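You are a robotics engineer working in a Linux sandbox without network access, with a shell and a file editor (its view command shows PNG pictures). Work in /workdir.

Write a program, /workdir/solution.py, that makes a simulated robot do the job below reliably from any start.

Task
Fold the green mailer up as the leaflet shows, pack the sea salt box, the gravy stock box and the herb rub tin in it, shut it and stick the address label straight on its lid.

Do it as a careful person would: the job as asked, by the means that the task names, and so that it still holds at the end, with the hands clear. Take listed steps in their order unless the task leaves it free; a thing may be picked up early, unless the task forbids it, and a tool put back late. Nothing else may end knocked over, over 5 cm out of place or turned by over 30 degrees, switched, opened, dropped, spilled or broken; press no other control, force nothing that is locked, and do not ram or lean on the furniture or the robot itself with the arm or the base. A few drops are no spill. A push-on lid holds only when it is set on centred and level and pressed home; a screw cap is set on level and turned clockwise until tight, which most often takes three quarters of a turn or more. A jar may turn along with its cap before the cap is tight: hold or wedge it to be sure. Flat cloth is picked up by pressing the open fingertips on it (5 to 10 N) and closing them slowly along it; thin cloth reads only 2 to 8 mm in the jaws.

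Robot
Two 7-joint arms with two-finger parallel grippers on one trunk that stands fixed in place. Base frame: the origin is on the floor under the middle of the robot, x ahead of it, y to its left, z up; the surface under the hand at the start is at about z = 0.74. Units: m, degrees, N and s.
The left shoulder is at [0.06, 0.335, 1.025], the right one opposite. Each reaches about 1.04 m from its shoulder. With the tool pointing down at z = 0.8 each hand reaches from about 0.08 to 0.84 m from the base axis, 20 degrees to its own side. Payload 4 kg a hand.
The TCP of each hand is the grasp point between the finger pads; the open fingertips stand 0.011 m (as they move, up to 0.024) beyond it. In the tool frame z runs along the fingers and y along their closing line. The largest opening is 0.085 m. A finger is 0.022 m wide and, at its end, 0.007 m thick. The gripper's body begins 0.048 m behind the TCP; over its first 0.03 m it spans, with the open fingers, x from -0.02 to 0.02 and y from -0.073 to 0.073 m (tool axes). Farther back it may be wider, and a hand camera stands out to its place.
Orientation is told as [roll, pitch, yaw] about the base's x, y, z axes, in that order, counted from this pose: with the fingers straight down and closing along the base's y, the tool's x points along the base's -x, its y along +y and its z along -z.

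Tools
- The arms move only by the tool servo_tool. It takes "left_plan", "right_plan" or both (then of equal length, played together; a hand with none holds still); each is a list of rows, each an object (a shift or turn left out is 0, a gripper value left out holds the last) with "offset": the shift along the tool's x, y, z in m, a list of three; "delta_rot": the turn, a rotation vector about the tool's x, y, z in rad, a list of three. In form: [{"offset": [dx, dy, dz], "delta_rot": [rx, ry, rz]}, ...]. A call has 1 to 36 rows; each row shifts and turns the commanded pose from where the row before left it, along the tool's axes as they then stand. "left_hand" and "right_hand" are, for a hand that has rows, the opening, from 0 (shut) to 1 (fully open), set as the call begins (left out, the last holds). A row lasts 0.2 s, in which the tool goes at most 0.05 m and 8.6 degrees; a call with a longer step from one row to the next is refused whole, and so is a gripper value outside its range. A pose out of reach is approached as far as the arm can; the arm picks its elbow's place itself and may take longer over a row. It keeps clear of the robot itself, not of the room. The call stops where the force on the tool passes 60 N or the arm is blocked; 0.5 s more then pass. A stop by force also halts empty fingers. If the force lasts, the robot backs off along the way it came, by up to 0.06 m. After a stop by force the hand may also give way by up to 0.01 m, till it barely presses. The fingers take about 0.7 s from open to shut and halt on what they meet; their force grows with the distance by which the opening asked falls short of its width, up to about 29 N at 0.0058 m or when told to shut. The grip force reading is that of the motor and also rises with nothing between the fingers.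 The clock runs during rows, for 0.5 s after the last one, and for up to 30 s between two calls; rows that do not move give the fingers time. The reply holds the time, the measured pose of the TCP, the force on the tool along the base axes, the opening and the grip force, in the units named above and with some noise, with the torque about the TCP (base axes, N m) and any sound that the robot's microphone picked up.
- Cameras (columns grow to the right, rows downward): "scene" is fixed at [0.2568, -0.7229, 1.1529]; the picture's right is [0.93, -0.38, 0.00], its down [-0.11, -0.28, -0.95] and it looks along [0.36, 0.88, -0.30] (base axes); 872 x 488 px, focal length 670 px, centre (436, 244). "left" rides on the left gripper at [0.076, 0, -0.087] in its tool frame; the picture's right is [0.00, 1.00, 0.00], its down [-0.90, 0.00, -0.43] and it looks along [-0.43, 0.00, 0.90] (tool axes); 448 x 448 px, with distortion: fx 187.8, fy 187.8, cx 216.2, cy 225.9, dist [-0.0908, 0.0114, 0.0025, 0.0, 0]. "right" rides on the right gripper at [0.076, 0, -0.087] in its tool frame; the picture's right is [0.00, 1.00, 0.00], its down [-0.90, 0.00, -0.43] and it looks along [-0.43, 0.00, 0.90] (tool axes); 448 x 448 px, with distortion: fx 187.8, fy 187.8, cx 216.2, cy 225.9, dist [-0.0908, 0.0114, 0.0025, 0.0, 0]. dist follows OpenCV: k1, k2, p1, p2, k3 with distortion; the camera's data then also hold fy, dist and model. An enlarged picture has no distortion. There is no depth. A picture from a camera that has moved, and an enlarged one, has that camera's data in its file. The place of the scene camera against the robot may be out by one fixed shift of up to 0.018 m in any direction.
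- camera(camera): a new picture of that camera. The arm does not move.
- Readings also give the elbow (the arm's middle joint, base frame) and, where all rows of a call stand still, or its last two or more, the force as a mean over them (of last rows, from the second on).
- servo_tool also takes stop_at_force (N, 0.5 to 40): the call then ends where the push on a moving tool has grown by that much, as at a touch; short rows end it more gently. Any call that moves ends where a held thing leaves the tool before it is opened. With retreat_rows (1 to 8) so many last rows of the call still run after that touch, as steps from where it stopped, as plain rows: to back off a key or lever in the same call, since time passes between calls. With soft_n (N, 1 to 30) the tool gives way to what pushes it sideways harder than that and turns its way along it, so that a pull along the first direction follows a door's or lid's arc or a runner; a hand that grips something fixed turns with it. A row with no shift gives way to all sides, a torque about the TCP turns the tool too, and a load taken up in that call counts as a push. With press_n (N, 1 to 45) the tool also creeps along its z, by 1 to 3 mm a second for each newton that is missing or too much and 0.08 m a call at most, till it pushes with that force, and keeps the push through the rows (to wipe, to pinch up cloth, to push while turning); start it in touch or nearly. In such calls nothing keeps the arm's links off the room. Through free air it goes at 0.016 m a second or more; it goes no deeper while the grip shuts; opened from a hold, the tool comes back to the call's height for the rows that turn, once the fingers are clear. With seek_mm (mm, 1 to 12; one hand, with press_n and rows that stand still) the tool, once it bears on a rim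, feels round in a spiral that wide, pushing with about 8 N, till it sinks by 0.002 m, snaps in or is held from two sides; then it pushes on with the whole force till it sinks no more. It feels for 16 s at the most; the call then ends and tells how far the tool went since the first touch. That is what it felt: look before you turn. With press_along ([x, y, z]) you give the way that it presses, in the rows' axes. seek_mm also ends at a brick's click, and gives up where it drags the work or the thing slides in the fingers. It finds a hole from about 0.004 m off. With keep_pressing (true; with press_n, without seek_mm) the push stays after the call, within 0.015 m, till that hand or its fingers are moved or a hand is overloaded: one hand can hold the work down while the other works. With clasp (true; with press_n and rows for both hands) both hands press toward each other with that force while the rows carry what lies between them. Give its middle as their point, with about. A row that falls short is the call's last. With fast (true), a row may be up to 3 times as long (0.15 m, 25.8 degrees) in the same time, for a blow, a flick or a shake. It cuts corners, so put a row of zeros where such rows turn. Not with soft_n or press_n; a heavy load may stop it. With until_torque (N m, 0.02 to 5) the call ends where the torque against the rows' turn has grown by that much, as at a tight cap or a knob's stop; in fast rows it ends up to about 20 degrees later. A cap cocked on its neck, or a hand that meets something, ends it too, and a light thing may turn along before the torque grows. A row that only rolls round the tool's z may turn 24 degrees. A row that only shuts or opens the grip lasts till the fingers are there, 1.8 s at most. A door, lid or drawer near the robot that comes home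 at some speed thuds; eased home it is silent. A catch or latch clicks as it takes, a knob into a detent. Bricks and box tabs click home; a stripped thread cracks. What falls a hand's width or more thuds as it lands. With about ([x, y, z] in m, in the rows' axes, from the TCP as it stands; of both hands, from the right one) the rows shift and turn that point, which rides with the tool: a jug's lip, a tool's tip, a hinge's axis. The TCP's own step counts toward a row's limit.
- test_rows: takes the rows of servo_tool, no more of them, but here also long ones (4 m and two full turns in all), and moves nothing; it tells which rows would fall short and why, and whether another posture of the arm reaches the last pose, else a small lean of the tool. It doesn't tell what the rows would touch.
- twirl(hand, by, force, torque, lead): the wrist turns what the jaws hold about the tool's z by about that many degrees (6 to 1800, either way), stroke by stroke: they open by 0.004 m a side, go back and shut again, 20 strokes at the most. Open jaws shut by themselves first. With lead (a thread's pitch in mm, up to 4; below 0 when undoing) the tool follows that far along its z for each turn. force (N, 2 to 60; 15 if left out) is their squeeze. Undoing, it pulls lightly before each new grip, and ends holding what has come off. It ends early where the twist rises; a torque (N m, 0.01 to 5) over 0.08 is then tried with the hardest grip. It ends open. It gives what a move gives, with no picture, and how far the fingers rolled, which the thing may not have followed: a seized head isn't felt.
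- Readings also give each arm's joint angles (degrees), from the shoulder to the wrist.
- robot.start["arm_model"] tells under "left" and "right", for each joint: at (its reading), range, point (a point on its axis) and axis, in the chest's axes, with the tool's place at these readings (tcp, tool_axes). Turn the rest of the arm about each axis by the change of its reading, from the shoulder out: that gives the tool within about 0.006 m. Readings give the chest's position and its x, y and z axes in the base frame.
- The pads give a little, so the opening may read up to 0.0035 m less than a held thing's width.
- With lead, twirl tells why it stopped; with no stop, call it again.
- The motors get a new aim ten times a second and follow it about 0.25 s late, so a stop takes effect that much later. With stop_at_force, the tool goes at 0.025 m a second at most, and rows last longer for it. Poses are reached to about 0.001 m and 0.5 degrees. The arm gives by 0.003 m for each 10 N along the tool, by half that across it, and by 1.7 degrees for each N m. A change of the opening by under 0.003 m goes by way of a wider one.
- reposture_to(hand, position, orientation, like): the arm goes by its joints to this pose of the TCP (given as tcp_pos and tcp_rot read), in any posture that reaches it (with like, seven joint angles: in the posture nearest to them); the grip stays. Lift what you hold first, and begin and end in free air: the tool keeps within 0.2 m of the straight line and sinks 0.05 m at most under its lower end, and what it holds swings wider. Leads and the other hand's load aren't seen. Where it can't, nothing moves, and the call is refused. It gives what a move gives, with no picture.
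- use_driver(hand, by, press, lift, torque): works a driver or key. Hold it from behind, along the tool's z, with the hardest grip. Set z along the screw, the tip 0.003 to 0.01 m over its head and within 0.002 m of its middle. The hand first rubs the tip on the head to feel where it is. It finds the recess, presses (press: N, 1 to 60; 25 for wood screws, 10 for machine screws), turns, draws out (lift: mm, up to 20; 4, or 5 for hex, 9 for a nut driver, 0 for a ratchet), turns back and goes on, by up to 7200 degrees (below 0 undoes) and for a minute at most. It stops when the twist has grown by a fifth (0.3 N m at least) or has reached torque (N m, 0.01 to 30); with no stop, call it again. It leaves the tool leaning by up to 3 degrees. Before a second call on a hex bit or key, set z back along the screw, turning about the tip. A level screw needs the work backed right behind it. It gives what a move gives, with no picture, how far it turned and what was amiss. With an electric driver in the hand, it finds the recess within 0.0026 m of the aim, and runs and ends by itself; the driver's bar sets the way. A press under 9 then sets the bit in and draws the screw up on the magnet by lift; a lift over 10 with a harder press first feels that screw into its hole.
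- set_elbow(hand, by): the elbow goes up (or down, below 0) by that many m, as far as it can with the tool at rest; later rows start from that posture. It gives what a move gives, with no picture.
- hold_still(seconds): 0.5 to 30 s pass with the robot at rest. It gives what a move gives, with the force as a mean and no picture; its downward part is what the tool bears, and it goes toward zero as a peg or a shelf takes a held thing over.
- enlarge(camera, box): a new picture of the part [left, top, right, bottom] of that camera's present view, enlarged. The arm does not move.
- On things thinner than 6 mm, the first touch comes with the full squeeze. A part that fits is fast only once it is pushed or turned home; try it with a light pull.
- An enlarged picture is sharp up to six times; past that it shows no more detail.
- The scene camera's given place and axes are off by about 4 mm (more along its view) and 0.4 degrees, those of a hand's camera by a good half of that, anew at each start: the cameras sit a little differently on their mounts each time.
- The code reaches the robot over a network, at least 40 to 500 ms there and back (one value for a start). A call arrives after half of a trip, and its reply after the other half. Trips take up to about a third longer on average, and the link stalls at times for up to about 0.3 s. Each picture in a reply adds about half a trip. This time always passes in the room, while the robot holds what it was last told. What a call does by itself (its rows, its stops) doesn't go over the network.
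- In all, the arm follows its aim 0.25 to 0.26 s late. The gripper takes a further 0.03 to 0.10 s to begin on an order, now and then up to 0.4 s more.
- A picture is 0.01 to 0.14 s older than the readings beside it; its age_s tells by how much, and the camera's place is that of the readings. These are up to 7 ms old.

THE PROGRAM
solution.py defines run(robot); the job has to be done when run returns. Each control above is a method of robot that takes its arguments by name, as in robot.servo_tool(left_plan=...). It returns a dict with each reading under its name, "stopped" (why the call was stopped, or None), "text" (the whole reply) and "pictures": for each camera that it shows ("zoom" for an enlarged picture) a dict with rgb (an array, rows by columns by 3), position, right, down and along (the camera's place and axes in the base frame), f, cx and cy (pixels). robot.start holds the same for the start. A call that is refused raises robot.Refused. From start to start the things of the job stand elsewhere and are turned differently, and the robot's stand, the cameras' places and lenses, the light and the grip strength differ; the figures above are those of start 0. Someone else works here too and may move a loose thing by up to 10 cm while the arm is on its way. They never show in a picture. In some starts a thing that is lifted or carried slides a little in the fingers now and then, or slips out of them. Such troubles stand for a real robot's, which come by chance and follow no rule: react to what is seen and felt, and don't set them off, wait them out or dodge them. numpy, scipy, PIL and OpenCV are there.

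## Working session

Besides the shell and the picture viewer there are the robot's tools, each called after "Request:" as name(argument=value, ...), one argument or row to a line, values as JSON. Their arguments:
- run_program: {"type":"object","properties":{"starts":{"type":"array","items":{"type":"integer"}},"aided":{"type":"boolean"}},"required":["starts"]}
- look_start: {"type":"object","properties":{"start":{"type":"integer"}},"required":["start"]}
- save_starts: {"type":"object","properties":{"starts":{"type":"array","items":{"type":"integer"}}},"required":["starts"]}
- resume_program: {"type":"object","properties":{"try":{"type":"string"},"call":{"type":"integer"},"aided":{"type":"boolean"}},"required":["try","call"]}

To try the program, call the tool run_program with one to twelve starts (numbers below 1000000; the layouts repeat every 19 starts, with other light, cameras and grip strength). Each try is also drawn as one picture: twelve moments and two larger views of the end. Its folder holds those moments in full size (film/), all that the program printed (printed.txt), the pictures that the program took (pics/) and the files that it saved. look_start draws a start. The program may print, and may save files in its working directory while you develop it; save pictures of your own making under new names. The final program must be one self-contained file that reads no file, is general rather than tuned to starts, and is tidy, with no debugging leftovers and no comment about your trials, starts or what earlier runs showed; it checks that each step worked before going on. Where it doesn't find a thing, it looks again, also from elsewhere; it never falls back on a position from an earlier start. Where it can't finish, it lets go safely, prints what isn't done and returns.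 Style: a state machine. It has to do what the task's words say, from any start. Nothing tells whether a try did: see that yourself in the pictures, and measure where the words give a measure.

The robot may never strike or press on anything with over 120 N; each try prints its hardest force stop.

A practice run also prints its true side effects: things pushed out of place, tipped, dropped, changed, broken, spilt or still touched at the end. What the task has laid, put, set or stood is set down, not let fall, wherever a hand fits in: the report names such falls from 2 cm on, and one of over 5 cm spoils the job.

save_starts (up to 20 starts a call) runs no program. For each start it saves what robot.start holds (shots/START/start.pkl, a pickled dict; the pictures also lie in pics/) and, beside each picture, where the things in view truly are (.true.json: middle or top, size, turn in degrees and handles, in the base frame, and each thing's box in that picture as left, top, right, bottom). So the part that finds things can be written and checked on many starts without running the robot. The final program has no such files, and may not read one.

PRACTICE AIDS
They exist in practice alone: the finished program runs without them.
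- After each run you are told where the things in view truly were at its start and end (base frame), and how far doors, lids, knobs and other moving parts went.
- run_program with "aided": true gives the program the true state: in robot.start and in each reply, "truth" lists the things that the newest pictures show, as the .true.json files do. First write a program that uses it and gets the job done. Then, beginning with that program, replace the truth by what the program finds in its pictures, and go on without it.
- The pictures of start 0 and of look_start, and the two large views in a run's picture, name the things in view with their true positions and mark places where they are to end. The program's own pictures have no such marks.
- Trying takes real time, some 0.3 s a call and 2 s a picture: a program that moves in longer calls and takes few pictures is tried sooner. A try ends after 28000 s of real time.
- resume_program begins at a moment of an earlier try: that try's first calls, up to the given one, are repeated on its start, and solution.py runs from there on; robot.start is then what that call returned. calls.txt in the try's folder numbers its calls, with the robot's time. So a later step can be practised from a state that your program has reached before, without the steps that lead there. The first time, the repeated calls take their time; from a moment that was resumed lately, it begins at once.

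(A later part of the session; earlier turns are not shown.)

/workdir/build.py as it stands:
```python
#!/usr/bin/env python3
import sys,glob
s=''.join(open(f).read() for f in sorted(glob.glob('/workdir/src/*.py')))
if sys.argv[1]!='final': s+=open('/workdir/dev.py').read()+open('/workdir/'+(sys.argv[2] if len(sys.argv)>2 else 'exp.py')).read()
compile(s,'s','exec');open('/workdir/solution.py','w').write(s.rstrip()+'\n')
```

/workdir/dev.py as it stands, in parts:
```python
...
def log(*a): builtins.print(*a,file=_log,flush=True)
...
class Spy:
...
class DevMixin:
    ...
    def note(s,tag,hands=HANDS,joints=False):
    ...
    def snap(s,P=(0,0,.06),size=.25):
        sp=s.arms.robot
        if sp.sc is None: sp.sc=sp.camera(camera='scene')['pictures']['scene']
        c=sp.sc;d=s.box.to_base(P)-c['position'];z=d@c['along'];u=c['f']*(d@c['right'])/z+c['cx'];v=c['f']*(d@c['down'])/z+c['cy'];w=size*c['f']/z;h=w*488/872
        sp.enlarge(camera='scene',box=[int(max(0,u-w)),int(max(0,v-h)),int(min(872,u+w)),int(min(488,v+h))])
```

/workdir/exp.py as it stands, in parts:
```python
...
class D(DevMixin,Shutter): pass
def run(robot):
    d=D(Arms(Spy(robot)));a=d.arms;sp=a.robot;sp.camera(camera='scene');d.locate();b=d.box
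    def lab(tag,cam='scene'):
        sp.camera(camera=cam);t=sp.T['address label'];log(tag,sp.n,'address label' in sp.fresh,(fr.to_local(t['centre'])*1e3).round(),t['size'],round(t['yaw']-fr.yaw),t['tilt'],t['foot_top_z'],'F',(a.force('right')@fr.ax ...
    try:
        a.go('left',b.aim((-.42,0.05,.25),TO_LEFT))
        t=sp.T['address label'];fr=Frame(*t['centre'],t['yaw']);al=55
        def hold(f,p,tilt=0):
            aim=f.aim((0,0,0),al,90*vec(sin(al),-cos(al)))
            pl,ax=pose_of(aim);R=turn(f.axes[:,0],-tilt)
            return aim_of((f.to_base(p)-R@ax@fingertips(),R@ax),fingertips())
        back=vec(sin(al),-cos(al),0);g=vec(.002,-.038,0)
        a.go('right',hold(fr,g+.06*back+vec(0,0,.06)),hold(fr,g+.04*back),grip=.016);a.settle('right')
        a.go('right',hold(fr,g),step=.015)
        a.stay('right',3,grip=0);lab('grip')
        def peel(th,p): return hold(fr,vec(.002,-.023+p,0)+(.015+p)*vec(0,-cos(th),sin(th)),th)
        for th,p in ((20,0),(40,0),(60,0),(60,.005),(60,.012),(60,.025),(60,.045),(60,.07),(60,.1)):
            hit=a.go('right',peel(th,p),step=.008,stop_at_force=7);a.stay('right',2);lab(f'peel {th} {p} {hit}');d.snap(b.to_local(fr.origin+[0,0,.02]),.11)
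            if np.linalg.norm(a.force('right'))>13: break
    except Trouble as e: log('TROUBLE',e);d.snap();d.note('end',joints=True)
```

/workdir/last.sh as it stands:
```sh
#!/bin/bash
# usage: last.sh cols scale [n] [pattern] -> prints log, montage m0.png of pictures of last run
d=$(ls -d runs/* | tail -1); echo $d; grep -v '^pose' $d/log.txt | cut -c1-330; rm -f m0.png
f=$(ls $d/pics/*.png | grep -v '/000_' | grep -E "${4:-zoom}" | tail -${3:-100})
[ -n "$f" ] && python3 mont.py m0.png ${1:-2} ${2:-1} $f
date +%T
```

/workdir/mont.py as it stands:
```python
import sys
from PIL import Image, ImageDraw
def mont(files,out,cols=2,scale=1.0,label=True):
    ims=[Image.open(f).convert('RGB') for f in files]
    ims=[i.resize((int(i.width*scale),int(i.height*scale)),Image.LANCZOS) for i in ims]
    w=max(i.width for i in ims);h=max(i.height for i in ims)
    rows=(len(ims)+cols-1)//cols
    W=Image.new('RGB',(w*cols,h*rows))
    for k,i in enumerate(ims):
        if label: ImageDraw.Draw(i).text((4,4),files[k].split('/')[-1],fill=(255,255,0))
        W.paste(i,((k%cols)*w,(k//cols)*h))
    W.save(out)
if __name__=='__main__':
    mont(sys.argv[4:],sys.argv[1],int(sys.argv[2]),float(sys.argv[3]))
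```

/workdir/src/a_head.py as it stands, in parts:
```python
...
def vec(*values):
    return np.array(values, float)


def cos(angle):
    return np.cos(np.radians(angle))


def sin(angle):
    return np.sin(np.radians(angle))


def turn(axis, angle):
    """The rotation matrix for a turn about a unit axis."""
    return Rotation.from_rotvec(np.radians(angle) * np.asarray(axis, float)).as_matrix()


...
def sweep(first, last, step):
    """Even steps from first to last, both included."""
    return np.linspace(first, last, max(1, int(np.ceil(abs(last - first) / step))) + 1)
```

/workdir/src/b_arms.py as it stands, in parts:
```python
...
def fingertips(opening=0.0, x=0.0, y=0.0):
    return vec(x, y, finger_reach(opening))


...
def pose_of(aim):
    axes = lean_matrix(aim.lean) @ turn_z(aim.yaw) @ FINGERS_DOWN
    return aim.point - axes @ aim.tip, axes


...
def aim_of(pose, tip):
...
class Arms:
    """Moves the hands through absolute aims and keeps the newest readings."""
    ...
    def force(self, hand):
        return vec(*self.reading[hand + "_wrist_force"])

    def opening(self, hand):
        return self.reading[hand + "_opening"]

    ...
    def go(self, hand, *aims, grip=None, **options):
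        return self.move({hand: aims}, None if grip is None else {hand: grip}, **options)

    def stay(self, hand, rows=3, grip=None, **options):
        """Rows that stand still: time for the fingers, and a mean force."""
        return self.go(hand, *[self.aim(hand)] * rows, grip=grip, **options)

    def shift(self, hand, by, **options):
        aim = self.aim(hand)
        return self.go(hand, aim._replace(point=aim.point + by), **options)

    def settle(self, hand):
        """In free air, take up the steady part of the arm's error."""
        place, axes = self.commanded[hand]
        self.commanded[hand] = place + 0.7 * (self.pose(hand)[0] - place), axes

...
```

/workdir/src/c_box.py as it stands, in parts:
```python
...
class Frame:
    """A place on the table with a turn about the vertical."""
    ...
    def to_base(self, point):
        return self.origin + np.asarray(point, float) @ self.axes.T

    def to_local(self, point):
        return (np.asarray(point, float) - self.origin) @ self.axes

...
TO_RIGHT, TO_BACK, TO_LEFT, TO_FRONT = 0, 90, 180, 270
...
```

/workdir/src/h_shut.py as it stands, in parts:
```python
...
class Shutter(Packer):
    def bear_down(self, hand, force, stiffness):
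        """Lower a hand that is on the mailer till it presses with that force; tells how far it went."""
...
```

Request:
resume_program(
  try="runs/046_start4",
  call=273,
  aided=true,
)

```text
start 4: the program crashed; ended at 451 s after 2 calls; force stops 0; side effects: none; picture: runs/048_start4/film.png
truly, at the start (base frame, m): green mailer middle [0.52, 0.013, 0.741], turned -88.0 degrees; sea salt box middle [0.458, 0.334, 0.749], turned -66.0 degrees; green mailer inside top [0.524, 0.013, 0.743], turned -88.0 degrees; gravy stock box middle [0.584, 0.317, 0.748], turned -162.0 degrees; herb rub tin middle [0.677, 0.42, 0.749], turned -176.0 degrees; address label middle [0.627, -0.317, 0.815], turned -104.0 degrees; green mailer right wall top middle [0.527, -0.162, 0.741], turned to 0.0 degrees (shut 90.0, open 0.0); green mailer right outer wall middle [0.526, -0.122, 0.741], turned to -0.0 degrees (shut 90.0, open 0.0); green mailer right inner wall middle [0.529, -0.201, 0.741], turned to 0.0 degrees (shut 90.0, open 0.0); green mailer right front ear middle [0.431, -0.112, 0.741], turned to -0.0 degrees (shut 90.0, open 0.0); green mailer right back ear middle [0.619, -0.104, 0.741], turned to 0.0 degrees (shut 90.0, open 0.0); label feeder middle [0.663, -0.326, 0.777], turned -104.0 degrees; green mailer front wall middle [0.425, 0.009, 0.741], turned to -0.0 degrees (shut 90.0, open 0.0); green mailer back wall middle [0.616, 0.017, 0.741], turned to -0.0 degrees (shut 90.0, open 0.0); green mailer right lid wing middle [0.714, -0.093, 0.741], turned to 0.0 degrees (shut 90.0, open 0.0); green mailer left inner wall middle [0.511, 0.227, 0.741], turned to 0.0 degrees (shut 90.0, open 0.0)
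truly, at the end (base frame, m): sea salt box middle [0.458, 0.334, 0.749], turned -66.0 degrees; gravy stock box middle [0.584, 0.317, 0.748], turned -162.0 degrees; herb rub tin middle [0.677, 0.42, 0.749], turned -176.0 degrees; address label middle [0.627, -0.317, 0.815], turned -104.0 degrees; green mailer right wall top middle [0.452, -0.1, 0.815], turned to 81.1 degrees (shut 90.0, open 0.0); green mailer right outer wall middle [0.452, -0.104, 0.778], turned to 89.7 degrees (shut 90.0, open 0.0); green mailer right inner wall middle [0.452, -0.097, 0.78], turned to 98.3 degrees (shut 90.0, open 0.0); green mailer left wall top middle [0.447, 0.09, 0.816], turned to 73.2 degrees (shut 90.0, open 0.0); green mailer left outer wall middle [0.447, 0.093, 0.778], turned to 89.8 degrees (shut 90.0, open 0.0); green mailer lid middle [0.45, -0.005, 0.812], turned to 91.2 degrees (shut 90.0, open 0.0); green mailer front wall middle [0.39, -0.007, 0.778], turned to 89.2 degrees (shut 90.0, open 0.0); label feeder middle [0.663, -0.326, 0.777], turned -104.0 degrees
truly, parts that move: green mailer right wall top turns from 90 (shut) to 0 (open) degrees: 0 at the start, 0 to 81.1 on the way, 81.1 at the end; green mailer right outer wall turns from 90 (shut) to 0 (open) degrees: -0 at the start, -0 to 89.7 on the way, 89.7 at the end; green mailer right inner wall turns from 90 (shut) to 0 (open) degrees: 0 at the start, 0 to 98.3 on the way, 98.3 at the end; green mailer right front ear turns from 90 (shut) to 0 (open) degrees: -0 at the start, -0 to -0 on the way, -0 at the end; green mailer right back ear turns from 90 (shut) to 0 (open) degrees: 0 at the start, 0 to 0 on the way, 0 at the end; green mailer front wall turns from 90 (shut) to 0 (open) degrees: -0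 at the start, -0 to 89.2 on the way, 89.2 at the end; green mailer back wall turns from 90 (shut) to 0 (open) degrees: -0 at the start, -0 to -0 on the way, -0 at the end; green mailer right lid wing turns from 90 (shut) to 0 (open) degrees: 0 at the start, 0 to 0 on the way, 0 at the end
Traceback (most recent call last):
  File "solution.py", line 854, in run
    d=D(Arms(Spy(robot)));a=d.arms;sp=a.robot;sp.camera(camera='scene');d.locate();b=d.box
                                                                        ~~~~~~~~^^
  File "solution.py", line 829, in locate
    m=s.arms.robot.T['green mailer'];s.box=Frame(m['centre'][0],m['centre'][1],.74,m['yaw'])
      ~~~~~~~~~~~~~~^^^^^^^^^^^^^^^^
KeyError: 'green mailer'
```

```bash
cd /workdir && ./last.sh 3 .6 | tail -20
```

```text
runs/048_start4
19:55:36
```

View /workdir/m0.png

```text
The path /workdir/m0.png does not exist. Please provide a valid path.
```

```bash
cd /workdir && sed -i "s/sp.camera(camera='scene');d.locate();b=d.box/sp.camera(camera='scene');b=d.box=Frame(.449,-.005,.74,-89)/" exp.py && ./build.py dev
```

```text
(no output)
```

Request:
resume_program(
  try="runs/046_start4",
  call=273,
  aided=true,
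)

```text
start 4: the program ran to its end; ended at 487 s after 42 calls; force stops 0; side effects: kit label is still touched; picture: runs/049_start4/film.png
truly, at the start (base frame, m): green mailer middle [0.52, 0.013, 0.741], turned -88.0 degrees; sea salt box middle [0.458, 0.334, 0.749], turned -66.0 degrees; green mailer inside top [0.524, 0.013, 0.743], turned -88.0 degrees; gravy stock box middle [0.584, 0.317, 0.748], turned -162.0 degrees; herb rub tin middle [0.677, 0.42, 0.749], turned -176.0 degrees; address label middle [0.627, -0.317, 0.815], turned -104.0 degrees; green mailer right wall top middle [0.527, -0.162, 0.741], turned to 0.0 degrees (shut 90.0, open 0.0); green mailer right outer wall middle [0.526, -0.122, 0.741], turned to -0.0 degrees (shut 90.0, open 0.0); green mailer right inner wall middle [0.529, -0.201, 0.741], turned to 0.0 degrees (shut 90.0, open 0.0); green mailer right front ear middle [0.431, -0.112, 0.741], turned to -0.0 degrees (shut 90.0, open 0.0); green mailer right back ear middle [0.619, -0.104, 0.741], turned to 0.0 degrees (shut 90.0, open 0.0); label feeder middle [0.663, -0.326, 0.777], turned -104.0 degrees; green mailer front wall middle [0.425, 0.009, 0.741], turned to -0.0 degrees (shut 90.0, open 0.0); green mailer back wall middle [0.616, 0.017, 0.741], turned to -0.0 degrees (shut 90.0, open 0.0); green mailer right lid wing middle [0.714, -0.093, 0.741], turned to 0.0 degrees (shut 90.0, open 0.0); green mailer left inner wall middle [0.511, 0.227, 0.741], turned to 0.0 degrees (shut 90.0, open 0.0)
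truly, at the end (base frame, m): green mailer middle [0.449, -0.005, 0.741], turned -89.0 degrees; sea salt box middle [0.458, 0.334, 0.749], turned -66.0 degrees; gravy stock box middle [0.584, 0.317, 0.748], turned -162.0 degrees; herb rub tin middle [0.677, 0.42, 0.749], turned -176.0 degrees; address label middle [0.634, -0.317, 0.828], turned -104.0 degrees; label feeder middle [0.663, -0.326, 0.777], turned -104.0 degrees; green mailer right wall top middle [0.452, -0.1, 0.815], turned to 81.1 degrees (shut 90.0, open 0.0); green mailer right outer wall middle [0.452, -0.104, 0.778], turned to 89.7 degrees (shut 90.0, open 0.0); green mailer right inner wall middle [0.452, -0.097, 0.78], turned to 98.3 degrees (shut 90.0, open 0.0); green mailer back wall middle [0.508, -0.004, 0.778], turned to 91.0 degrees (shut 90.0, open 0.0); green mailer lid middle [0.45, -0.005, 0.812], turned to 91.2 degrees (shut 90.0, open 0.0); green mailer left wall top middle [0.447, 0.09, 0.816], turned to 73.2 degrees (shut 90.0, open 0.0); green mailer front wall middle [0.39, -0.007, 0.778], turned to 89.2 degrees (shut 90.0, open 0.0); green mailer left outer wall middle [0.447, 0.093, 0.778], turned to 89.8 degrees (shut 90.0, open 0.0); green mailer left inner wall middle [0.447, 0.086, 0.78], turned to 106.0 degrees (shut 90.0, open 0.0); leaflet middle [0.933, -0.032, 0.873], turned -93.0 degrees
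truly, parts that move: green mailer right wall top turns from 90 (shut) to 0 (open) degrees: 0 at the start, 0 to 81.1 on the way, 81.1 at the end; green mailer right outer wall turns from 90 (shut) to 0 (open) degrees: -0 at the start, -0 to 89.7 on the way, 89.7 at the end; green mailer right inner wall turns from 90 (shut) to 0 (open) degrees: 0 at the start, 0 to 98.3 on the way, 98.3 at the end; green mailer right front ear turns from 90 (shut) to 0 (open) degrees: -0 at the start, -0 to -0 on the way, -0 at the end; green mailer right back ear turns from 90 (shut) to 0 (open) degrees: 0 at the start, 0 to 0 on the way, 0 at the end; green mailer front wall turns from 90 (shut) to 0 (open) degrees: -0 at the start, -0 to 89.2 on the way, 89.2 at the end; green mailer back wall turns from 90 (shut) to 0 (open) degrees: -0 at the start, -0 to 91 on the way, 91 at the end; green mailer right lid wing turns from 90 (shut) to 0 (open) degrees: 0 at the start, 0 to 0 on the way, 0 at the end
```

```bash
cd /workdir && ./last.sh 3 .6 | tail -20
```

```text
runs/049_start4
grip 6 True [0. 0. 0.] [0.092, 0.092, 0.0] 0 0 [0.814, 0.816] F [ 0.3 -0.9  2.1] T [0.07 0.05 0.11] 0.0004 [  0.  37. -38.]
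peel 20 0 True 9 True [-0.  1.  5.] [0.092, 0.092, 0.0] 0 0 [0.814, 0.826] F [-0.9  2.1  2.5] T [0.14 0.16 0.33] 0.0004 [  0.  37. -38.]
peel 40 0 True 13 True [-1.  4. 10.] [0.092, 0.092, 0.0] 0 0 [0.814, 0.836] F [-1.8  2.5  0.2] T [0.06 0.12 0.03] 0.0004 [  0.  37. -38.]
peel 60 0 True 17 True [-1.  5. 12.] [0.092, 0.092, 0.0] 0 0 [0.814, 0.839] F [0.2 0.5 0.8] T [0.06 0.23 0.1 ] 0.0004 [  0.  37. -38.]
peel 60 0.005 False 21 True [-2.  7. 13.] [0.092, 0.092, 0.0] 0 0 [0.814, 0.842] F [-2.4  2.4  3.9] T [0.11 0.23 0.04] 0.0004 [  0.  37. -38.]
peel 60 0.012 True 25 True [-2.  7. 13.] [0.092, 0.092, 0.0] 0 0 [0.814, 0.842] F [-0.3 -0.5 -0.9] T [-0.01  0.16  0.02] 0.0004 [  0.  37. -38.]
peel 60 0.025 True 29 True [-2.  7. 13.] [0.092, 0.092, 0.0] 0 0 [0.814, 0.842] F [ 0.2  0.3 -2.1] T [-0.04  0.33  0.1 ] 0.0004 [  0.  37. -38.]
peel 60 0.045 True 33 True [-2.  7. 13.] [0.092, 0.092, 0.0] 0 0 [0.814, 0.842] F [-0.1  0.3 -3.1] T [0.   0.21 0.  ] 0.0004 [  0.  37. -38.]
peel 60 0.07 True 37 True [-2.  7. 13.] [0.092, 0.092, 0.0] 0 0 [0.814, 0.842] F [ 1.3 -1.2  1. ] T [-0.05 -0.03 -0.11] 0.0004 [  0.  37. -38.]
peel 60 0.1 True 41 True [-2.  7. 13.] [0.092, 0.092, 0.0] 0 0 [0.814, 0.842] F [ 0.6 -3.3 -1.2] T [-0.09  0.04 -0.02] 0.0004 [  0.  37. -38.]
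19:59:23
```

View /workdir/m0.png

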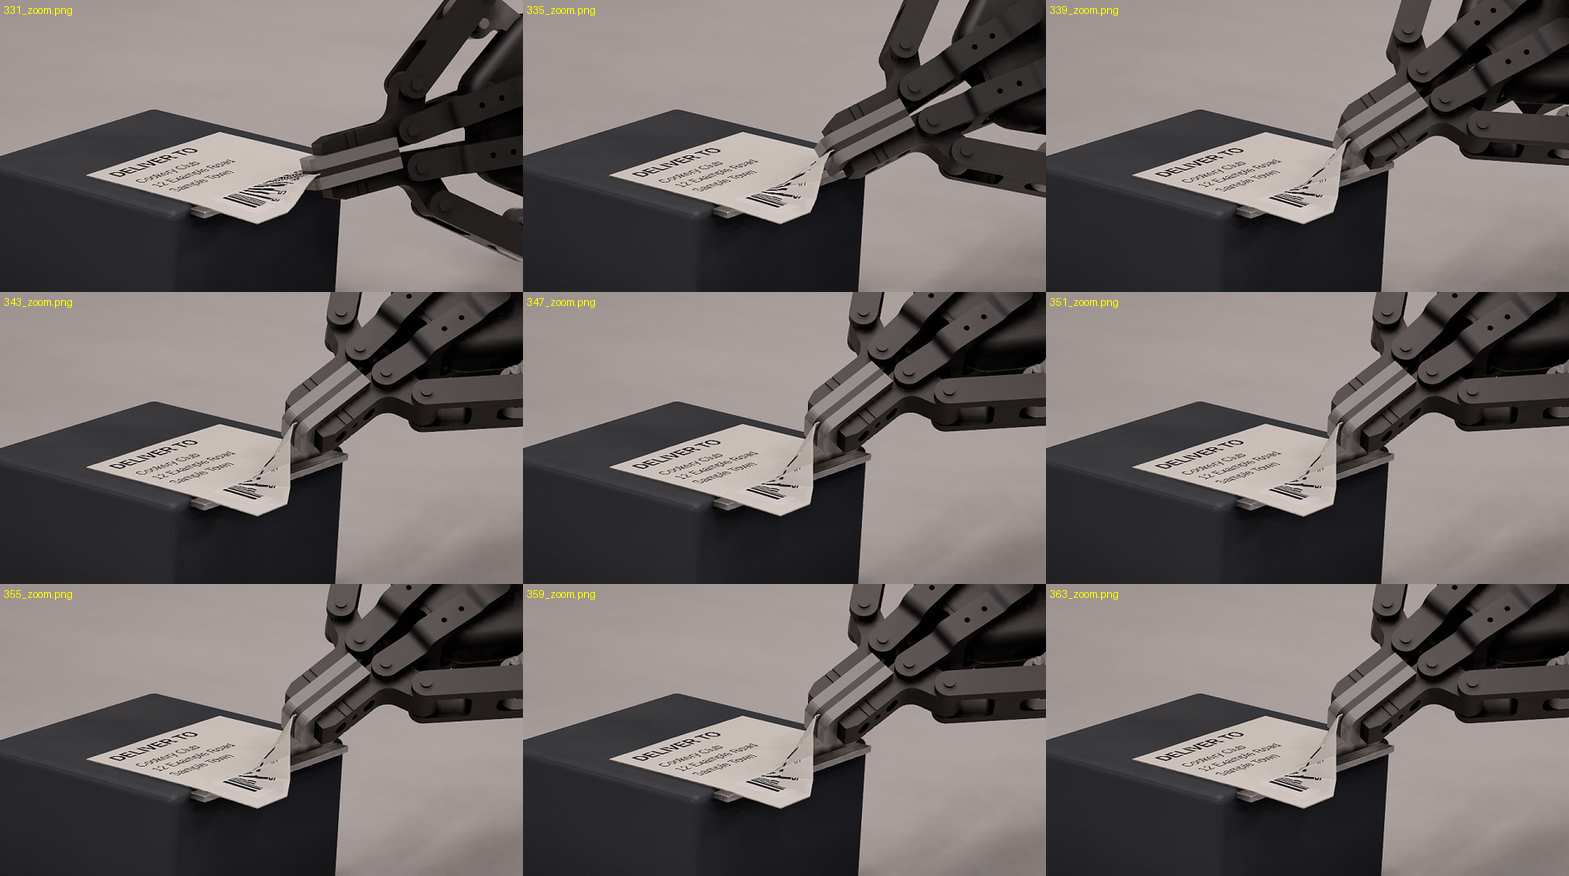

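```bash
cd /workdir && python3 - <<'E'
s=open('exp.py').read()
i=s.index("        for th,p in");j=s.index("    except")
s=s[:i]+'''        for th,p in ((30,-.001),(60,-.001),(90,0),(110,.003),(110,.008),(110,.015),(110,.025),(110,.04),(110,.06),(110,.085)):
            a.go('right',*[peel(th,p)]*3,step=.006);lab(f'peel {th} {p}');d.snap(b.to_local(fr.origin+[0,0,.025]),.13)
            if np.linalg.norm(a.force('right'))>17: break
'''+s[j:]
open('exp.py','w').write(s)
E
./build.py dev
```

```text
(no output)
```

Request:
resume_program(
  try="runs/046_start4",
  call=273,
  aided=true,
)

```text
start 4: the program ran to its end; ended at 485 s after 36 calls; force stops 0; side effects: kit label is still touched; picture: runs/050_start4/film.png
truly, at the start (base frame, m): green mailer middle [0.52, 0.013, 0.741], turned -88.0 degrees; sea salt box middle [0.458, 0.334, 0.749], turned -66.0 degrees; green mailer inside top [0.524, 0.013, 0.743], turned -88.0 degrees; gravy stock box middle [0.584, 0.317, 0.748], turned -162.0 degrees; herb rub tin middle [0.677, 0.42, 0.749], turned -176.0 degrees; address label middle [0.627, -0.317, 0.815], turned -104.0 degrees; green mailer right wall top middle [0.527, -0.162, 0.741], turned to 0.0 degrees (shut 90.0, open 0.0); green mailer right outer wall middle [0.526, -0.122, 0.741], turned to -0.0 degrees (shut 90.0, open 0.0); green mailer right inner wall middle [0.529, -0.201, 0.741], turned to 0.0 degrees (shut 90.0, open 0.0); green mailer right front ear middle [0.431, -0.112, 0.741], turned to -0.0 degrees (shut 90.0, open 0.0); green mailer right back ear middle [0.619, -0.104, 0.741], turned to 0.0 degrees (shut 90.0, open 0.0); label feeder middle [0.663, -0.326, 0.777], turned -104.0 degrees; green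 mailer front wall middle [0.425, 0.009, 0.741], turned to -0.0 degrees (shut 90.0, open 0.0); green mailer back wall middle [0.616, 0.017, 0.741], turned to -0.0 degrees (shut 90.0, open 0.0); green mailer right lid wing middle [0.714, -0.093, 0.741], turned to 0.0 degrees (shut 90.0, open 0.0); green mailer left inner wall middle [0.511, 0.227, 0.741], turned to 0.0 degrees (shut 90.0, open 0.0)
truly, at the end (base frame, m): green mailer middle [0.449, -0.005, 0.741], turned -89.0 degrees; sea salt box middle [0.458, 0.334, 0.749], turned -66.0 degrees; gravy stock box middle [0.584, 0.317, 0.748], turned -162.0 degrees; herb rub tin middle [0.677, 0.42, 0.749], turned -176.0 degrees; address label middle [0.729, -0.341, 0.875], turned -105.0 degrees; label feeder middle [0.676, -0.329, 0.777], turned -103.0 degrees; green mailer left wall top middle [0.447, 0.09, 0.816], turned to 73.2 degrees (shut 90.0, open 0.0); green mailer right wall top middle [0.452, -0.1, 0.815], turned to 81.1 degrees (shut 90.0, open 0.0); green mailer right outer wall middle [0.452, -0.104, 0.778], turned to 89.7 degrees (shut 90.0, open 0.0); leaflet middle [0.933, -0.032, 0.873], turned -93.0 degrees; green mailer left outer wall middle [0.447, 0.093, 0.778], turned to 89.8 degrees (shut 90.0, open 0.0); green mailer right inner wall middle [0.452, -0.097, 0.78], turned to 98.3 degrees (shut 90.0, open 0.0); green mailer left inner wall middle [0.447, 0.086, 0.78], turned to 106.0 degrees (shut 90.0, open 0.0); green mailer back wall middle [0.508, -0.004, 0.778], turned to 91.0 degrees (shut 90.0, open 0.0)
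truly, parts that move: green mailer right wall top turns from 90 (shut) to 0 (open) degrees: 0 at the start, 0 to 81.1 on the way, 81.1 at the end; green mailer right outer wall turns from 90 (shut) to 0 (open) degrees: -0 at the start, -0 to 89.7 on the way, 89.7 at the end; green mailer right inner wall turns from 90 (shut) to 0 (open) degrees: 0 at the start, 0 to 98.3 on the way, 98.3 at the end; green mailer right front ear turns from 90 (shut) to 0 (open) degrees: -0 at the start, -0 to -0 on the way, -0 at the end; green mailer right back ear turns from 90 (shut) to 0 (open) degrees: 0 at the start, 0 to 0 on the way, 0 at the end; green mailer front wall turns from 90 (shut) to 0 (open) degrees: -0 at the start, -0 to 89.2 on the way, 89.2 at the end; green mailer back wall turns from 90 (shut) to 0 (open) degrees: -0 at the start, -0 to 91 on the way, 91 at the end; green mailer right lid wing turns from 90 (shut) to 0 (open) degrees: 0 at the start, 0 to 0 on the way, 0 at the end
```

```bash
cd /workdir && ./last.sh 3 .6 9 | tail -20
```

```text
runs/050_start4
grip 6 True [0. 0. 0.] [0.092, 0.092, 0.0] 0 0 [0.814, 0.816] F [ 0.6 -0.2  2.7] T [0.09 0.02 0.  ] 0.0002 [  0.  37. -38.]
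peel 30 -0.001 8 True [-0.  2.  7.] [0.092, 0.092, 0.0] 0 0 [0.814, 0.83] F [-1.8  2.8 10.8] T [0.39 0.1  0.05] 0.0002 [  0.  37. -38.]
peel 60 -0.001 11 True [-2.  7. 13.] [0.092, 0.092, 0.0] 0 0 [0.814, 0.842] F [-3.1  3.8 15.7] T [ 0.41 -0.   -0.11] 0.0009 [  0.  37. -38.]
peel 90 0 14 True [-2.  8. 15.] [0.092, 0.092, 0.0] 0 0 [0.814, 0.847] F [-1.5  8.8 13.6] T [ 0.3   0.38 -0.02] 0.0003 [  0.  37. -38.]
peel 110 0.003 17 True [-2.  8. 15.] [0.092, 0.092, 0.0] 0 0 [0.814, 0.845] F [-1.8  5.4 10. ] T [ 0.08  0.47 -0.28] 0.0003 [  0.  37. -38.]
peel 110 0.008 20 True [-2.  8. 15.] [0.092, 0.092, 0.0] 0 0 [0.814, 0.845] F [ 0.2 -2.6  3.8] T [-0.1   0.31 -0.23] 0.0003 [  0.  37. -38.]
peel 110 0.015 23 True [-0.  9. 16.] [0.092, 0.092, 0.0] 1 1 [0.816, 0.847] F [  4.5 -12.6  -1. ] T [-0.4  -0.12  0.15] 0.0008 [  1.  40. -36.]
peel 110 0.025 26 True [-2. 27. 22.] [0.092, 0.092, 0.0] 1 5 [0.819, 0.855] F [ 0.4 -6.1 -5.6] T [-0.16 -0.17  0.2 ] 0.0002 [  0.  54. -32.]
peel 110 0.04 29 True [-2. 44. 34.] [0.092, 0.092, 0.0] 1 16 [0.826, 0.872] F [ 1.9 -9.6  1.2] T [-0.34 -0.15  0.17] 0.0002 [ -0.  63. -23.]
peel 110 0.06 32 True [-2. 73. 46.] [0.092, 0.092, 0.0] 1 31 [0.83, 0.892] F [-0.2 -3.8 -2.5] T [-0.12  0.19  0.05] 0.0002 [  0.  78. -12.]
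peel 110 0.085 35 True [ -2. 106.  60.] [0.092, 0.092, 0.0] -1 57 [0.834, 0.916] F [ 0.5  0.1 -1.1] T [-0.    0.02  0.03] 0.0002 [ -0.  50. -38.]
20:03:18
```

View /workdir/m0.png

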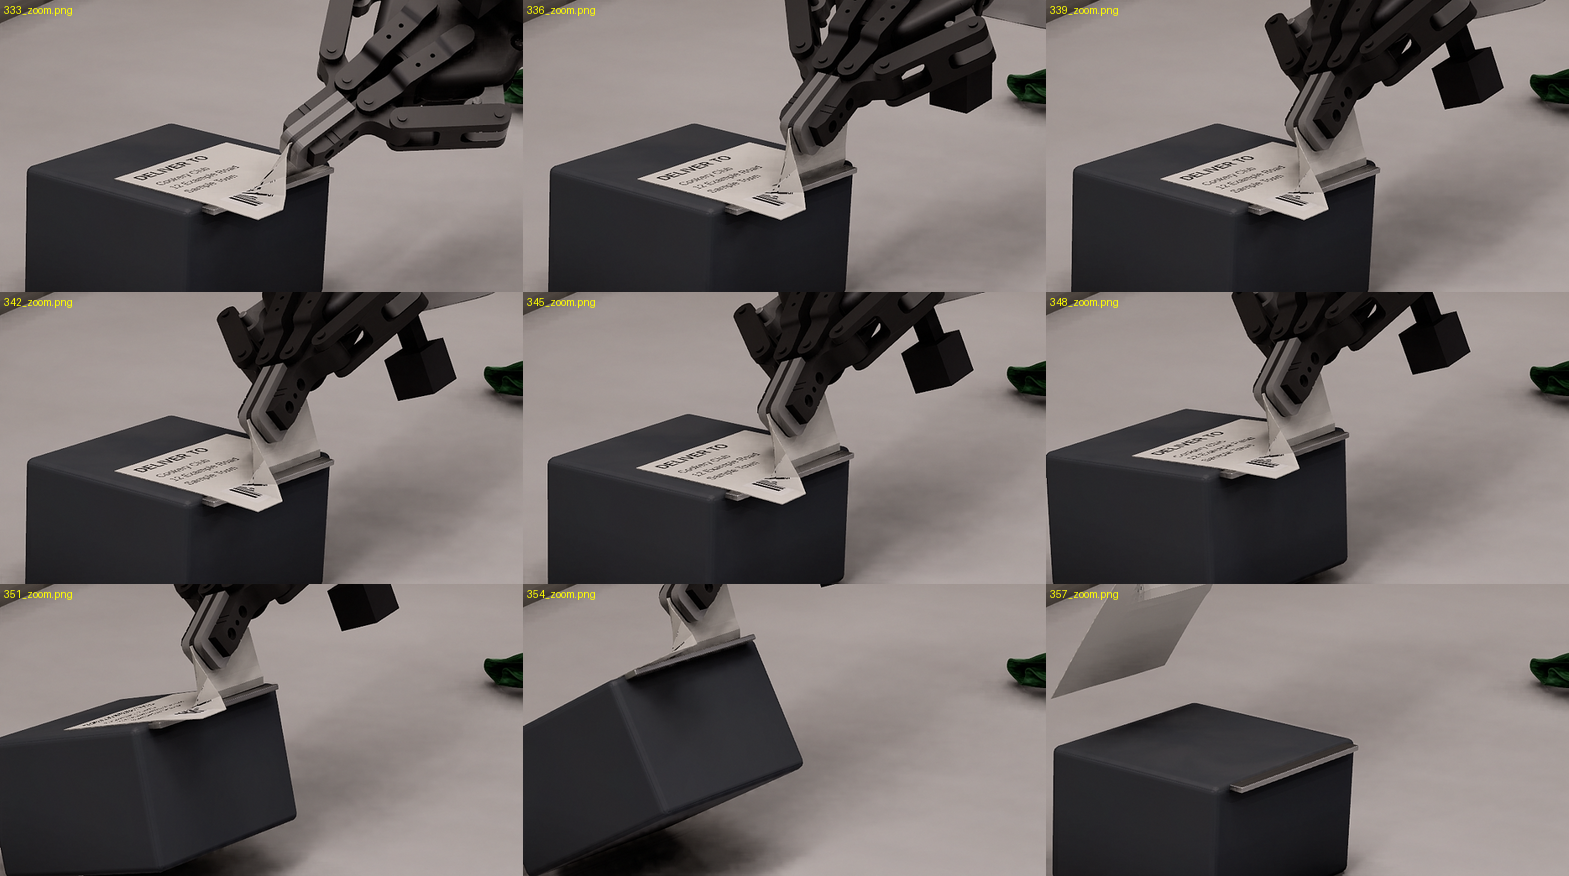

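```bash
cd /workdir
python3 - <<'E'
s=open('exp.py').read()
i=s.index("        def peel");j=s.index("    except")
s=s[:i]+'''        def peel(th,p): return hold(fr,vec(.002,-.0153,0)+(.0227+p)*vec(0,-cos(th),sin(th)),th)
        def free(): return np.linalg.norm(fr.to_local(sp.T['address label']['centre'])[1:])>.03 and abs(fr.to_local(sp.T['label feeder']['centre'])[2]+.038)<.002
        last=0;p=0
        for th in (30,60,90,125):
            a.go('right',*[peel(t,0) for t in sweep(last,th,8)],*[peel(th,0)]*3,step=.006);last=th;lab(f'bent {th}');p=0
            for k in range(4):
                T=-(a.force('right')@fr.axes)@vec(0,-cos(th),sin(th))
                if T>4: break
                p+=min(.004,(5.5-T)/1500);a.go('right',*[peel(th,p)]*3)
            lab(f'taut {th} {p:.4f}');sp.hold_still(seconds=4);a.stay('right',3);lab('held');d.snap(b.to_local(fr.origin+[0,0,.025]),.13)
        a.go('right',*[peel(t,0) for t in sweep(last,80,8)])
        for p in (.005,.01,.02,.03,.04,.05,.06,.07,.08):
            a.go('right',*[peel(80,p)]*3,step=.006);lab(f'up {p}')
            if p==.01: sp.hold_still(seconds=8);a.stay('right',3);lab('held')
            if free(): break
        d.snap(b.to_local(fr.origin+[0,0,.025]),.15)
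'''+s[j:]
open('exp.py','w').write(s)
E
./build.py dev
```

```text
(no output)
```

Request:
resume_program(
  try="runs/046_start4",
  call=273,
  aided=true,
)

```text
start 4: the program ran to its end; ended at 530 s after 62 calls; force stops 0; side effects: kit label feed tipped; kit label is still touched; picture: runs/051_start4/film.png
truly, at the start (base frame, m): green mailer middle [0.52, 0.013, 0.741], turned -88.0 degrees; sea salt box middle [0.458, 0.334, 0.749], turned -66.0 degrees; green mailer inside top [0.524, 0.013, 0.743], turned -88.0 degrees; gravy stock box middle [0.584, 0.317, 0.748], turned -162.0 degrees; herb rub tin middle [0.677, 0.42, 0.749], turned -176.0 degrees; address label middle [0.627, -0.317, 0.815], turned -104.0 degrees; green mailer right wall top middle [0.527, -0.162, 0.741], turned to 0.0 degrees (shut 90.0, open 0.0); green mailer right outer wall middle [0.526, -0.122, 0.741], turned to -0.0 degrees (shut 90.0, open 0.0); green mailer right inner wall middle [0.529, -0.201, 0.741], turned to 0.0 degrees (shut 90.0, open 0.0); green mailer right front ear middle [0.431, -0.112, 0.741], turned to -0.0 degrees (shut 90.0, open 0.0); green mailer right back ear middle [0.619, -0.104, 0.741], turned to 0.0 degrees (shut 90.0, open 0.0); label feeder middle [0.663, -0.326, 0.777], turned -104.0 degrees; green mailer front wall middle [0.425, 0.009, 0.741], turned to -0.0 degrees (shut 90.0, open 0.0); green mailer back wall middle [0.616, 0.017, 0.741], turned to -0.0 degrees (shut 90.0, open 0.0); green mailer right lid wing middle [0.714, -0.093, 0.741], turned to 0.0 degrees (shut 90.0, open 0.0); green mailer left inner wall middle [0.511, 0.227, 0.741], turned to 0.0 degrees (shut 90.0, open 0.0)
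truly, at the end (base frame, m): sea salt box middle [0.458, 0.334, 0.749], turned -66.0 degrees; gravy stock box middle [0.584, 0.317, 0.748], turned -162.0 degrees; herb rub tin middle [0.677, 0.42, 0.749], turned -176.0 degrees; address label middle [0.612, -0.313, 0.88], turned -104.0 degrees; label feeder middle [0.594, -0.312, 0.826], turned -104.0 degrees; green mailer right wall top middle [0.452, -0.1, 0.815], turned to 81.1 degrees (shut 90.0, open 0.0); green mailer right outer wall middle [0.452, -0.104, 0.778], turned to 89.7 degrees (shut 90.0, open 0.0); green mailer right inner wall middle [0.452, -0.097, 0.78], turned to 98.3 degrees (shut 90.0, open 0.0); green mailer back wall middle [0.508, -0.004, 0.778], turned to 91.0 degrees (shut 90.0, open 0.0); green mailer lid middle [0.45, -0.005, 0.812], turned to 91.2 degrees (shut 90.0, open 0.0); green mailer left wall top middle [0.447, 0.09, 0.816], turned to 73.2 degrees (shut 90.0, open 0.0); green mailer left outer wall middle [0.447, 0.093, 0.778], turned to 89.8 degrees (shut 90.0, open 0.0); green mailer left inner wall middle [0.447, 0.086, 0.78], turned to 106.0 degrees (shut 90.0, open 0.0); green mailer front wall middle [0.39, -0.007, 0.778], turned to 89.2 degrees (shut 90.0, open 0.0)
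truly, parts that move: green mailer right wall top turns from 90 (shut) to 0 (open) degrees: 0 at the start, 0 to 81.1 on the way, 81.1 at the end; green mailer right outer wall turns from 90 (shut) to 0 (open) degrees: -0 at the start, -0 to 89.7 on the way, 89.7 at the end; green mailer right inner wall turns from 90 (shut) to 0 (open) degrees: 0 at the start, 0 to 98.3 on the way, 98.3 at the end; green mailer right front ear turns from 90 (shut) to 0 (open) degrees: -0 at the start, -0 to -0 on the way, -0 at the end; green mailer right back ear turns from 90 (shut) to 0 (open) degrees: 0 at the start, 0 to 0 on the way, 0 at the end; green mailer front wall turns from 90 (shut) to 0 (open) degrees: -0 at the start, -0 to 89.2 on the way, 89.2 at the end; green mailer back wall turns from 90 (shut) to 0 (open) degrees: -0 at the start, -0 to 91 on the way, 91 at the end; green mailer right lid wing turns from 90 (shut) to 0 (open) degrees: 0 at the start, 0 to 0 on the way, 0 at the end
```

```bash
cd /workdir && ./last.sh 3 .6 9 | tail -30 | sed 's/\[0.092, 0.092, 0.0\]//'
```

```text
runs/051_start4
grip 6 True [0. 0. 0.]  0 0 [0.814, 0.816] F [ 0.4 -0.5  2.2] T [0.07 0.05 0.24] 0.0004 [  0.  37. -38.]
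bent 30 8 True [-0.  2.  8.]  0 0 [0.814, 0.831] F [-3.1  1.5  3.8] T [0.15 0.1  0.11] 0.0004 [  0.  37. -38.]
taut 30 0.0040 10 True [-0.  2.  8.]  0 0 [0.814, 0.831] F [-4.2  5.3 -1.1] T [ 0.08 -0.01 -0.15] 0.0004 [  0.  37. -38.]
held 13 True [-0.  2.  8.]  0 0 [0.814, 0.831] F [-4.7  6.6 -1. ] T [ 0.08  0.05 -0.05] 0.0004 [  0.  37. -38.]
bent 60 16 True [-2.  7. 13.]  0 0 [0.814, 0.842] F [-1.8 -2.3  3.3] T [ 0.04  0.04 -0.09] 0.0004 [  0.  37. -38.]
taut 60 0.0040 18 True [-2.  7. 13.]  0 0 [0.814, 0.842] F [-2.4  1.6 -5.1] T [-0.04  0.02 -0.09] 0.0004 [  0.  37. -38.]
held 21 True [-2.  7. 13.]  0 0 [0.814, 0.842] F [-3.9  1.4 -5.4] T [-0.06  0.32  0.08] 0.0004 [  0.  37. -38.]
bent 90 24 True [-2.  8. 15.]  0 0 [0.814, 0.846] F [-1.1 -4.6  5.4] T [-0.18  0.07 -0.07] 0.0004 [  0.  37. -38.]
taut 90 0.0058 27 True [-2.  8. 15.]  0 0 [0.814, 0.846] F [-1.9 -3.8 -6.6] T [-0.11 -0.04 -0.08] 0.0004 [  0.  37. -38.]
held 30 True [-2.  7. 15.]  0 0 [0.814, 0.846] F [-1.1 -2.9 -7. ] T [-0.11  0.12 -0.08] 0.0004 [  0.  37. -38.]
bent 125 33 True [-2.  7. 13.]  0 0 [0.814, 0.841] F [ 1.5 -7.5  5.3] T [-0.33 -0.02 -0.01] 0.0004 [  0.  37. -38.]
taut 125 0.0037 35 True [-2.  7. 13.]  0 0 [0.814, 0.841] F [ 0.6 -9.6  0.9] T [-0.28 -0.05  0.08] 0.0004 [  0.  37. -38.]
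held 38 True [-2.  7. 13.]  0 0 [0.814, 0.841] F [ 0.1 -9.6  0.6] T [-0.3   0.24 -0.19] 0.0004 [  0.  37. -38.]
up 0.005 42 True [-2.  7. 15.]  0 0 [0.814, 0.846] F [-1.7 -1.1 -9.7] T [-0.14 -0.15 -0.11] 0.0004 [  0.  37. -37.]
up 0.01 44 True [-0. 10. 19.]  0 3 [0.817, 0.851] F [ -2.5   5.1 -13.8] T [ 0.03 -0.14  0.  ] 0.0004 [  1.  38. -35.]
held 47 True [-1. 10. 20.]  0 3 [0.818, 0.852] F [ -0.5   3.  -13. ] T [-0.03 -0.05 -0.04] 0.0004 [  1.  37. -34.]
up 0.02 49 True [-1.  9. 26.]  -1 8 [0.821, 0.861] F [ -0.4   3.4 -12.9] T [ 0.02 -0.26 -0.17] 0.0004 [  1.  32. -30.]
up 0.03 51 True [-0.  6. 34.]  -1 15 [0.826, 0.873] F [ -0.4   3.4 -14. ] T [-0.06 -0.23 -0.11] 0.0004 [  1.  24. -23.]
up 0.04 53 True [ 0.  3. 40.]  -1 22 [0.828, 0.882] F [  0.6   3.4 -14.6] T [ 0.04  0.02 -0.23] 0.0004 [  2.  16. -18.]
up 0.05 55 True [-0.  1. 46.]  -1 29 [0.83, 0.892] F [  0.2   2.3 -16.5] T [ 0.03 -0.04 -0.24] 0.0004 [  2.   7. -13.]
up 0.06 57 True [-1. -5. 51.]  -1 42 [0.83, 0.903] F [  0.1   2.  -17.9] T [-0.06 -0.27 -0.18] 0.0004 [  2. -11.  -7.]
up 0.07 59 True [ -2. -18.  53.]  1 63 [0.824, 0.912] F [ -0.4  -2.2 -21. ] T [-0.2  -0.38  0.02] 0.0004 [  2. -40.   1.]
up 0.08 61 True [ -0. -10.  67.]  0 50 [0.841, 0.923] F [  1.2   1.8 -22.3] T [-0.12 -0.46 -0.01] 0.0004 [  4. -23.  11.]
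20:12:14
```

View /workdir/m0.png

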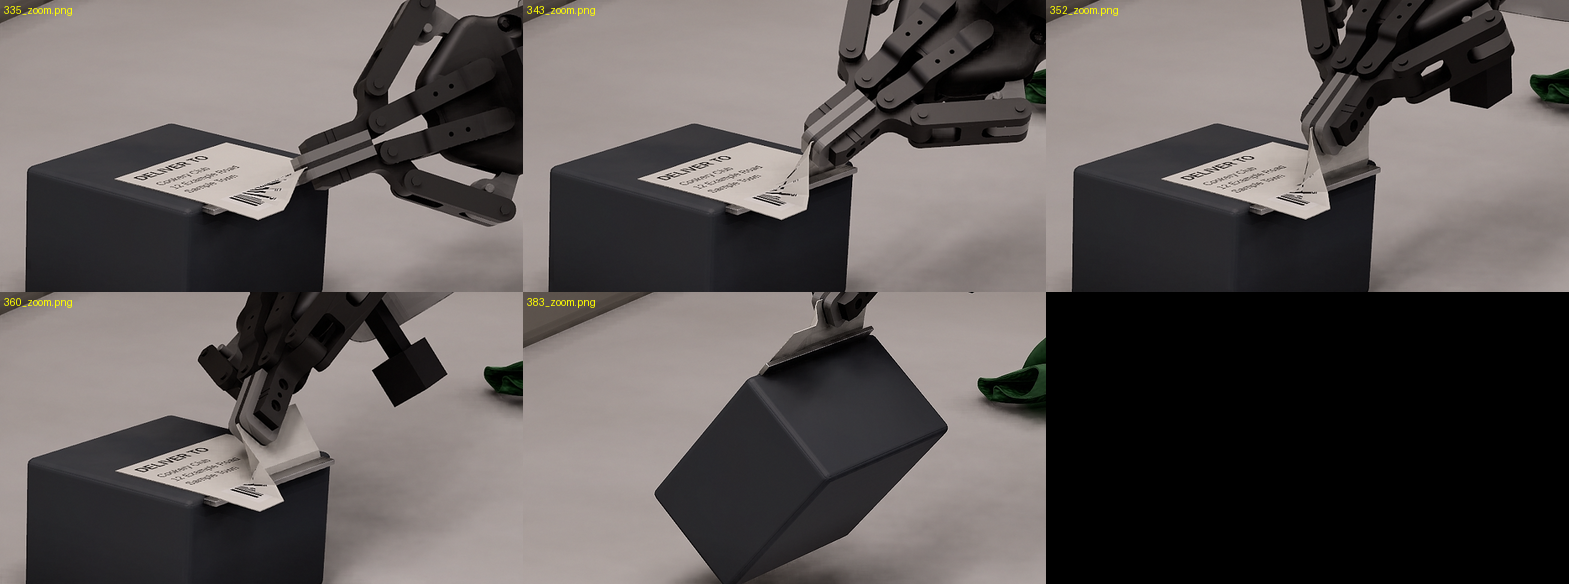

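```bash
cd /workdir
cat > exp.py <<'E'
HIDE='lbe lfe rbe rfe lo ro li ri lt rt lw rw F B'.split()
class D(DevMixin,Shutter): pass
def run(robot):
    d=D(Arms(Spy(robot)));a=d.arms;sp=a.robot;sp.camera(camera='scene');b=d.box=Frame(.449,-.005,.74,-89)
    def lab(tag,cam='scene'):
        sp.camera(camera=cam);t=sp.T['address label'];log(tag,sp.n,'address label' in sp.fresh,(fr.to_local(t['centre'])*1e3).round(),round(t['yaw']-fr.yaw),t['tilt'],t['foot_top_z'],'F',(a.force('right')@fr.axes).round(1),'L',(a.force('left')@fr.axes).round(1),a.opening('right'),(fr.to_local(sp.T['label feeder']['centre'])*1e3).round())
    def free(): return np.linalg.norm(fr.to_local(vec(*sp.T['address label']['centre']))-fr.to_local(sp.T['label feeder']['centre'])-[0,-.037,.038])>.012
    try:
        a.go('left',b.aim((-.42,0.05,.25),TO_LEFT))
        t=sp.T['address label'];fr=Frame(*t['centre'],t['yaw'])
        def hold(p,al,tilt=0):
            aim=fr.aim((0,0,0),al,90*vec(sin(al),-cos(al)))
            pl,ax=pose_of(aim);R=turn(fr.axes[:,0],-tilt)
            return aim_of((fr.to_base(p)-R@ax@fingertips(),R@ax),fingertips())
        for al,g in ((90,vec(-.012,-.036,0)),(5,vec(0,-.0255,0))):
            back=vec(sin(al),-cos(al),0)
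            a.go('right',hold(g+.08*back+vec(0,0,.03),al),hold(g+.065*back,al),grip=.016);a.settle('right')
            a.go('right',hold(g,al),step=.015);lab(f'in {al}')
            a.stay('right',3,grip=0);lab('grip');d.snap(b.to_local(fr.origin),.11)
            for p in ((0,-.004,0),(0,0,0),(0,0,.007),(0,0,0)):
                a.go('right',*[hold(g+p,al)]*4,step=.004);lab(f'pull {p}')
            a.stay('right',3,grip=.016);lab('open');d.snap(b.to_local(fr.origin),.11)
            hit=a.go('right',hold(g+.065*back,al),step=.01,stop_at_force=8);lab(f'out {hit}')
            if hit: break
        al=55;back=vec(sin(al),-cos(al),0);g=vec(.002,-.038,0)
        if not hit:
            a.go('right',hold(g+.05*back,al),grip=.016);a.settle('right');a.go('right',hold(g,al),step=.015)
        a.stay('right',3,grip=0);lab('grip')
        L=lambda w: fr.aim((-.054,.02,w),TO_LEFT-90,(-35,-25))
        a.go('left',b.aim((0,0,.2),TO_BACK,(-20,0)),L(.05),L(.012),grip=0);a.go('left',L(-.008),step=.005);d.bear_down('left',32,2500);lab('held')
        for p in (.004,.008,.012,.016,.02,.025,.03):
            a.shift('right',fr.axes@vec(0,-.004,.001));a.stay('right',3);lab(f'pull {p}')
            if free() or np.linalg.norm(a.force('right'))>38: break
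        d.snap(b.to_local(fr.origin),.15)
    except Trouble as e: log('TROUBLE',e);d.snap();d.note('end',joints=True)
E
./build.py dev
```

```text
(no output)
```

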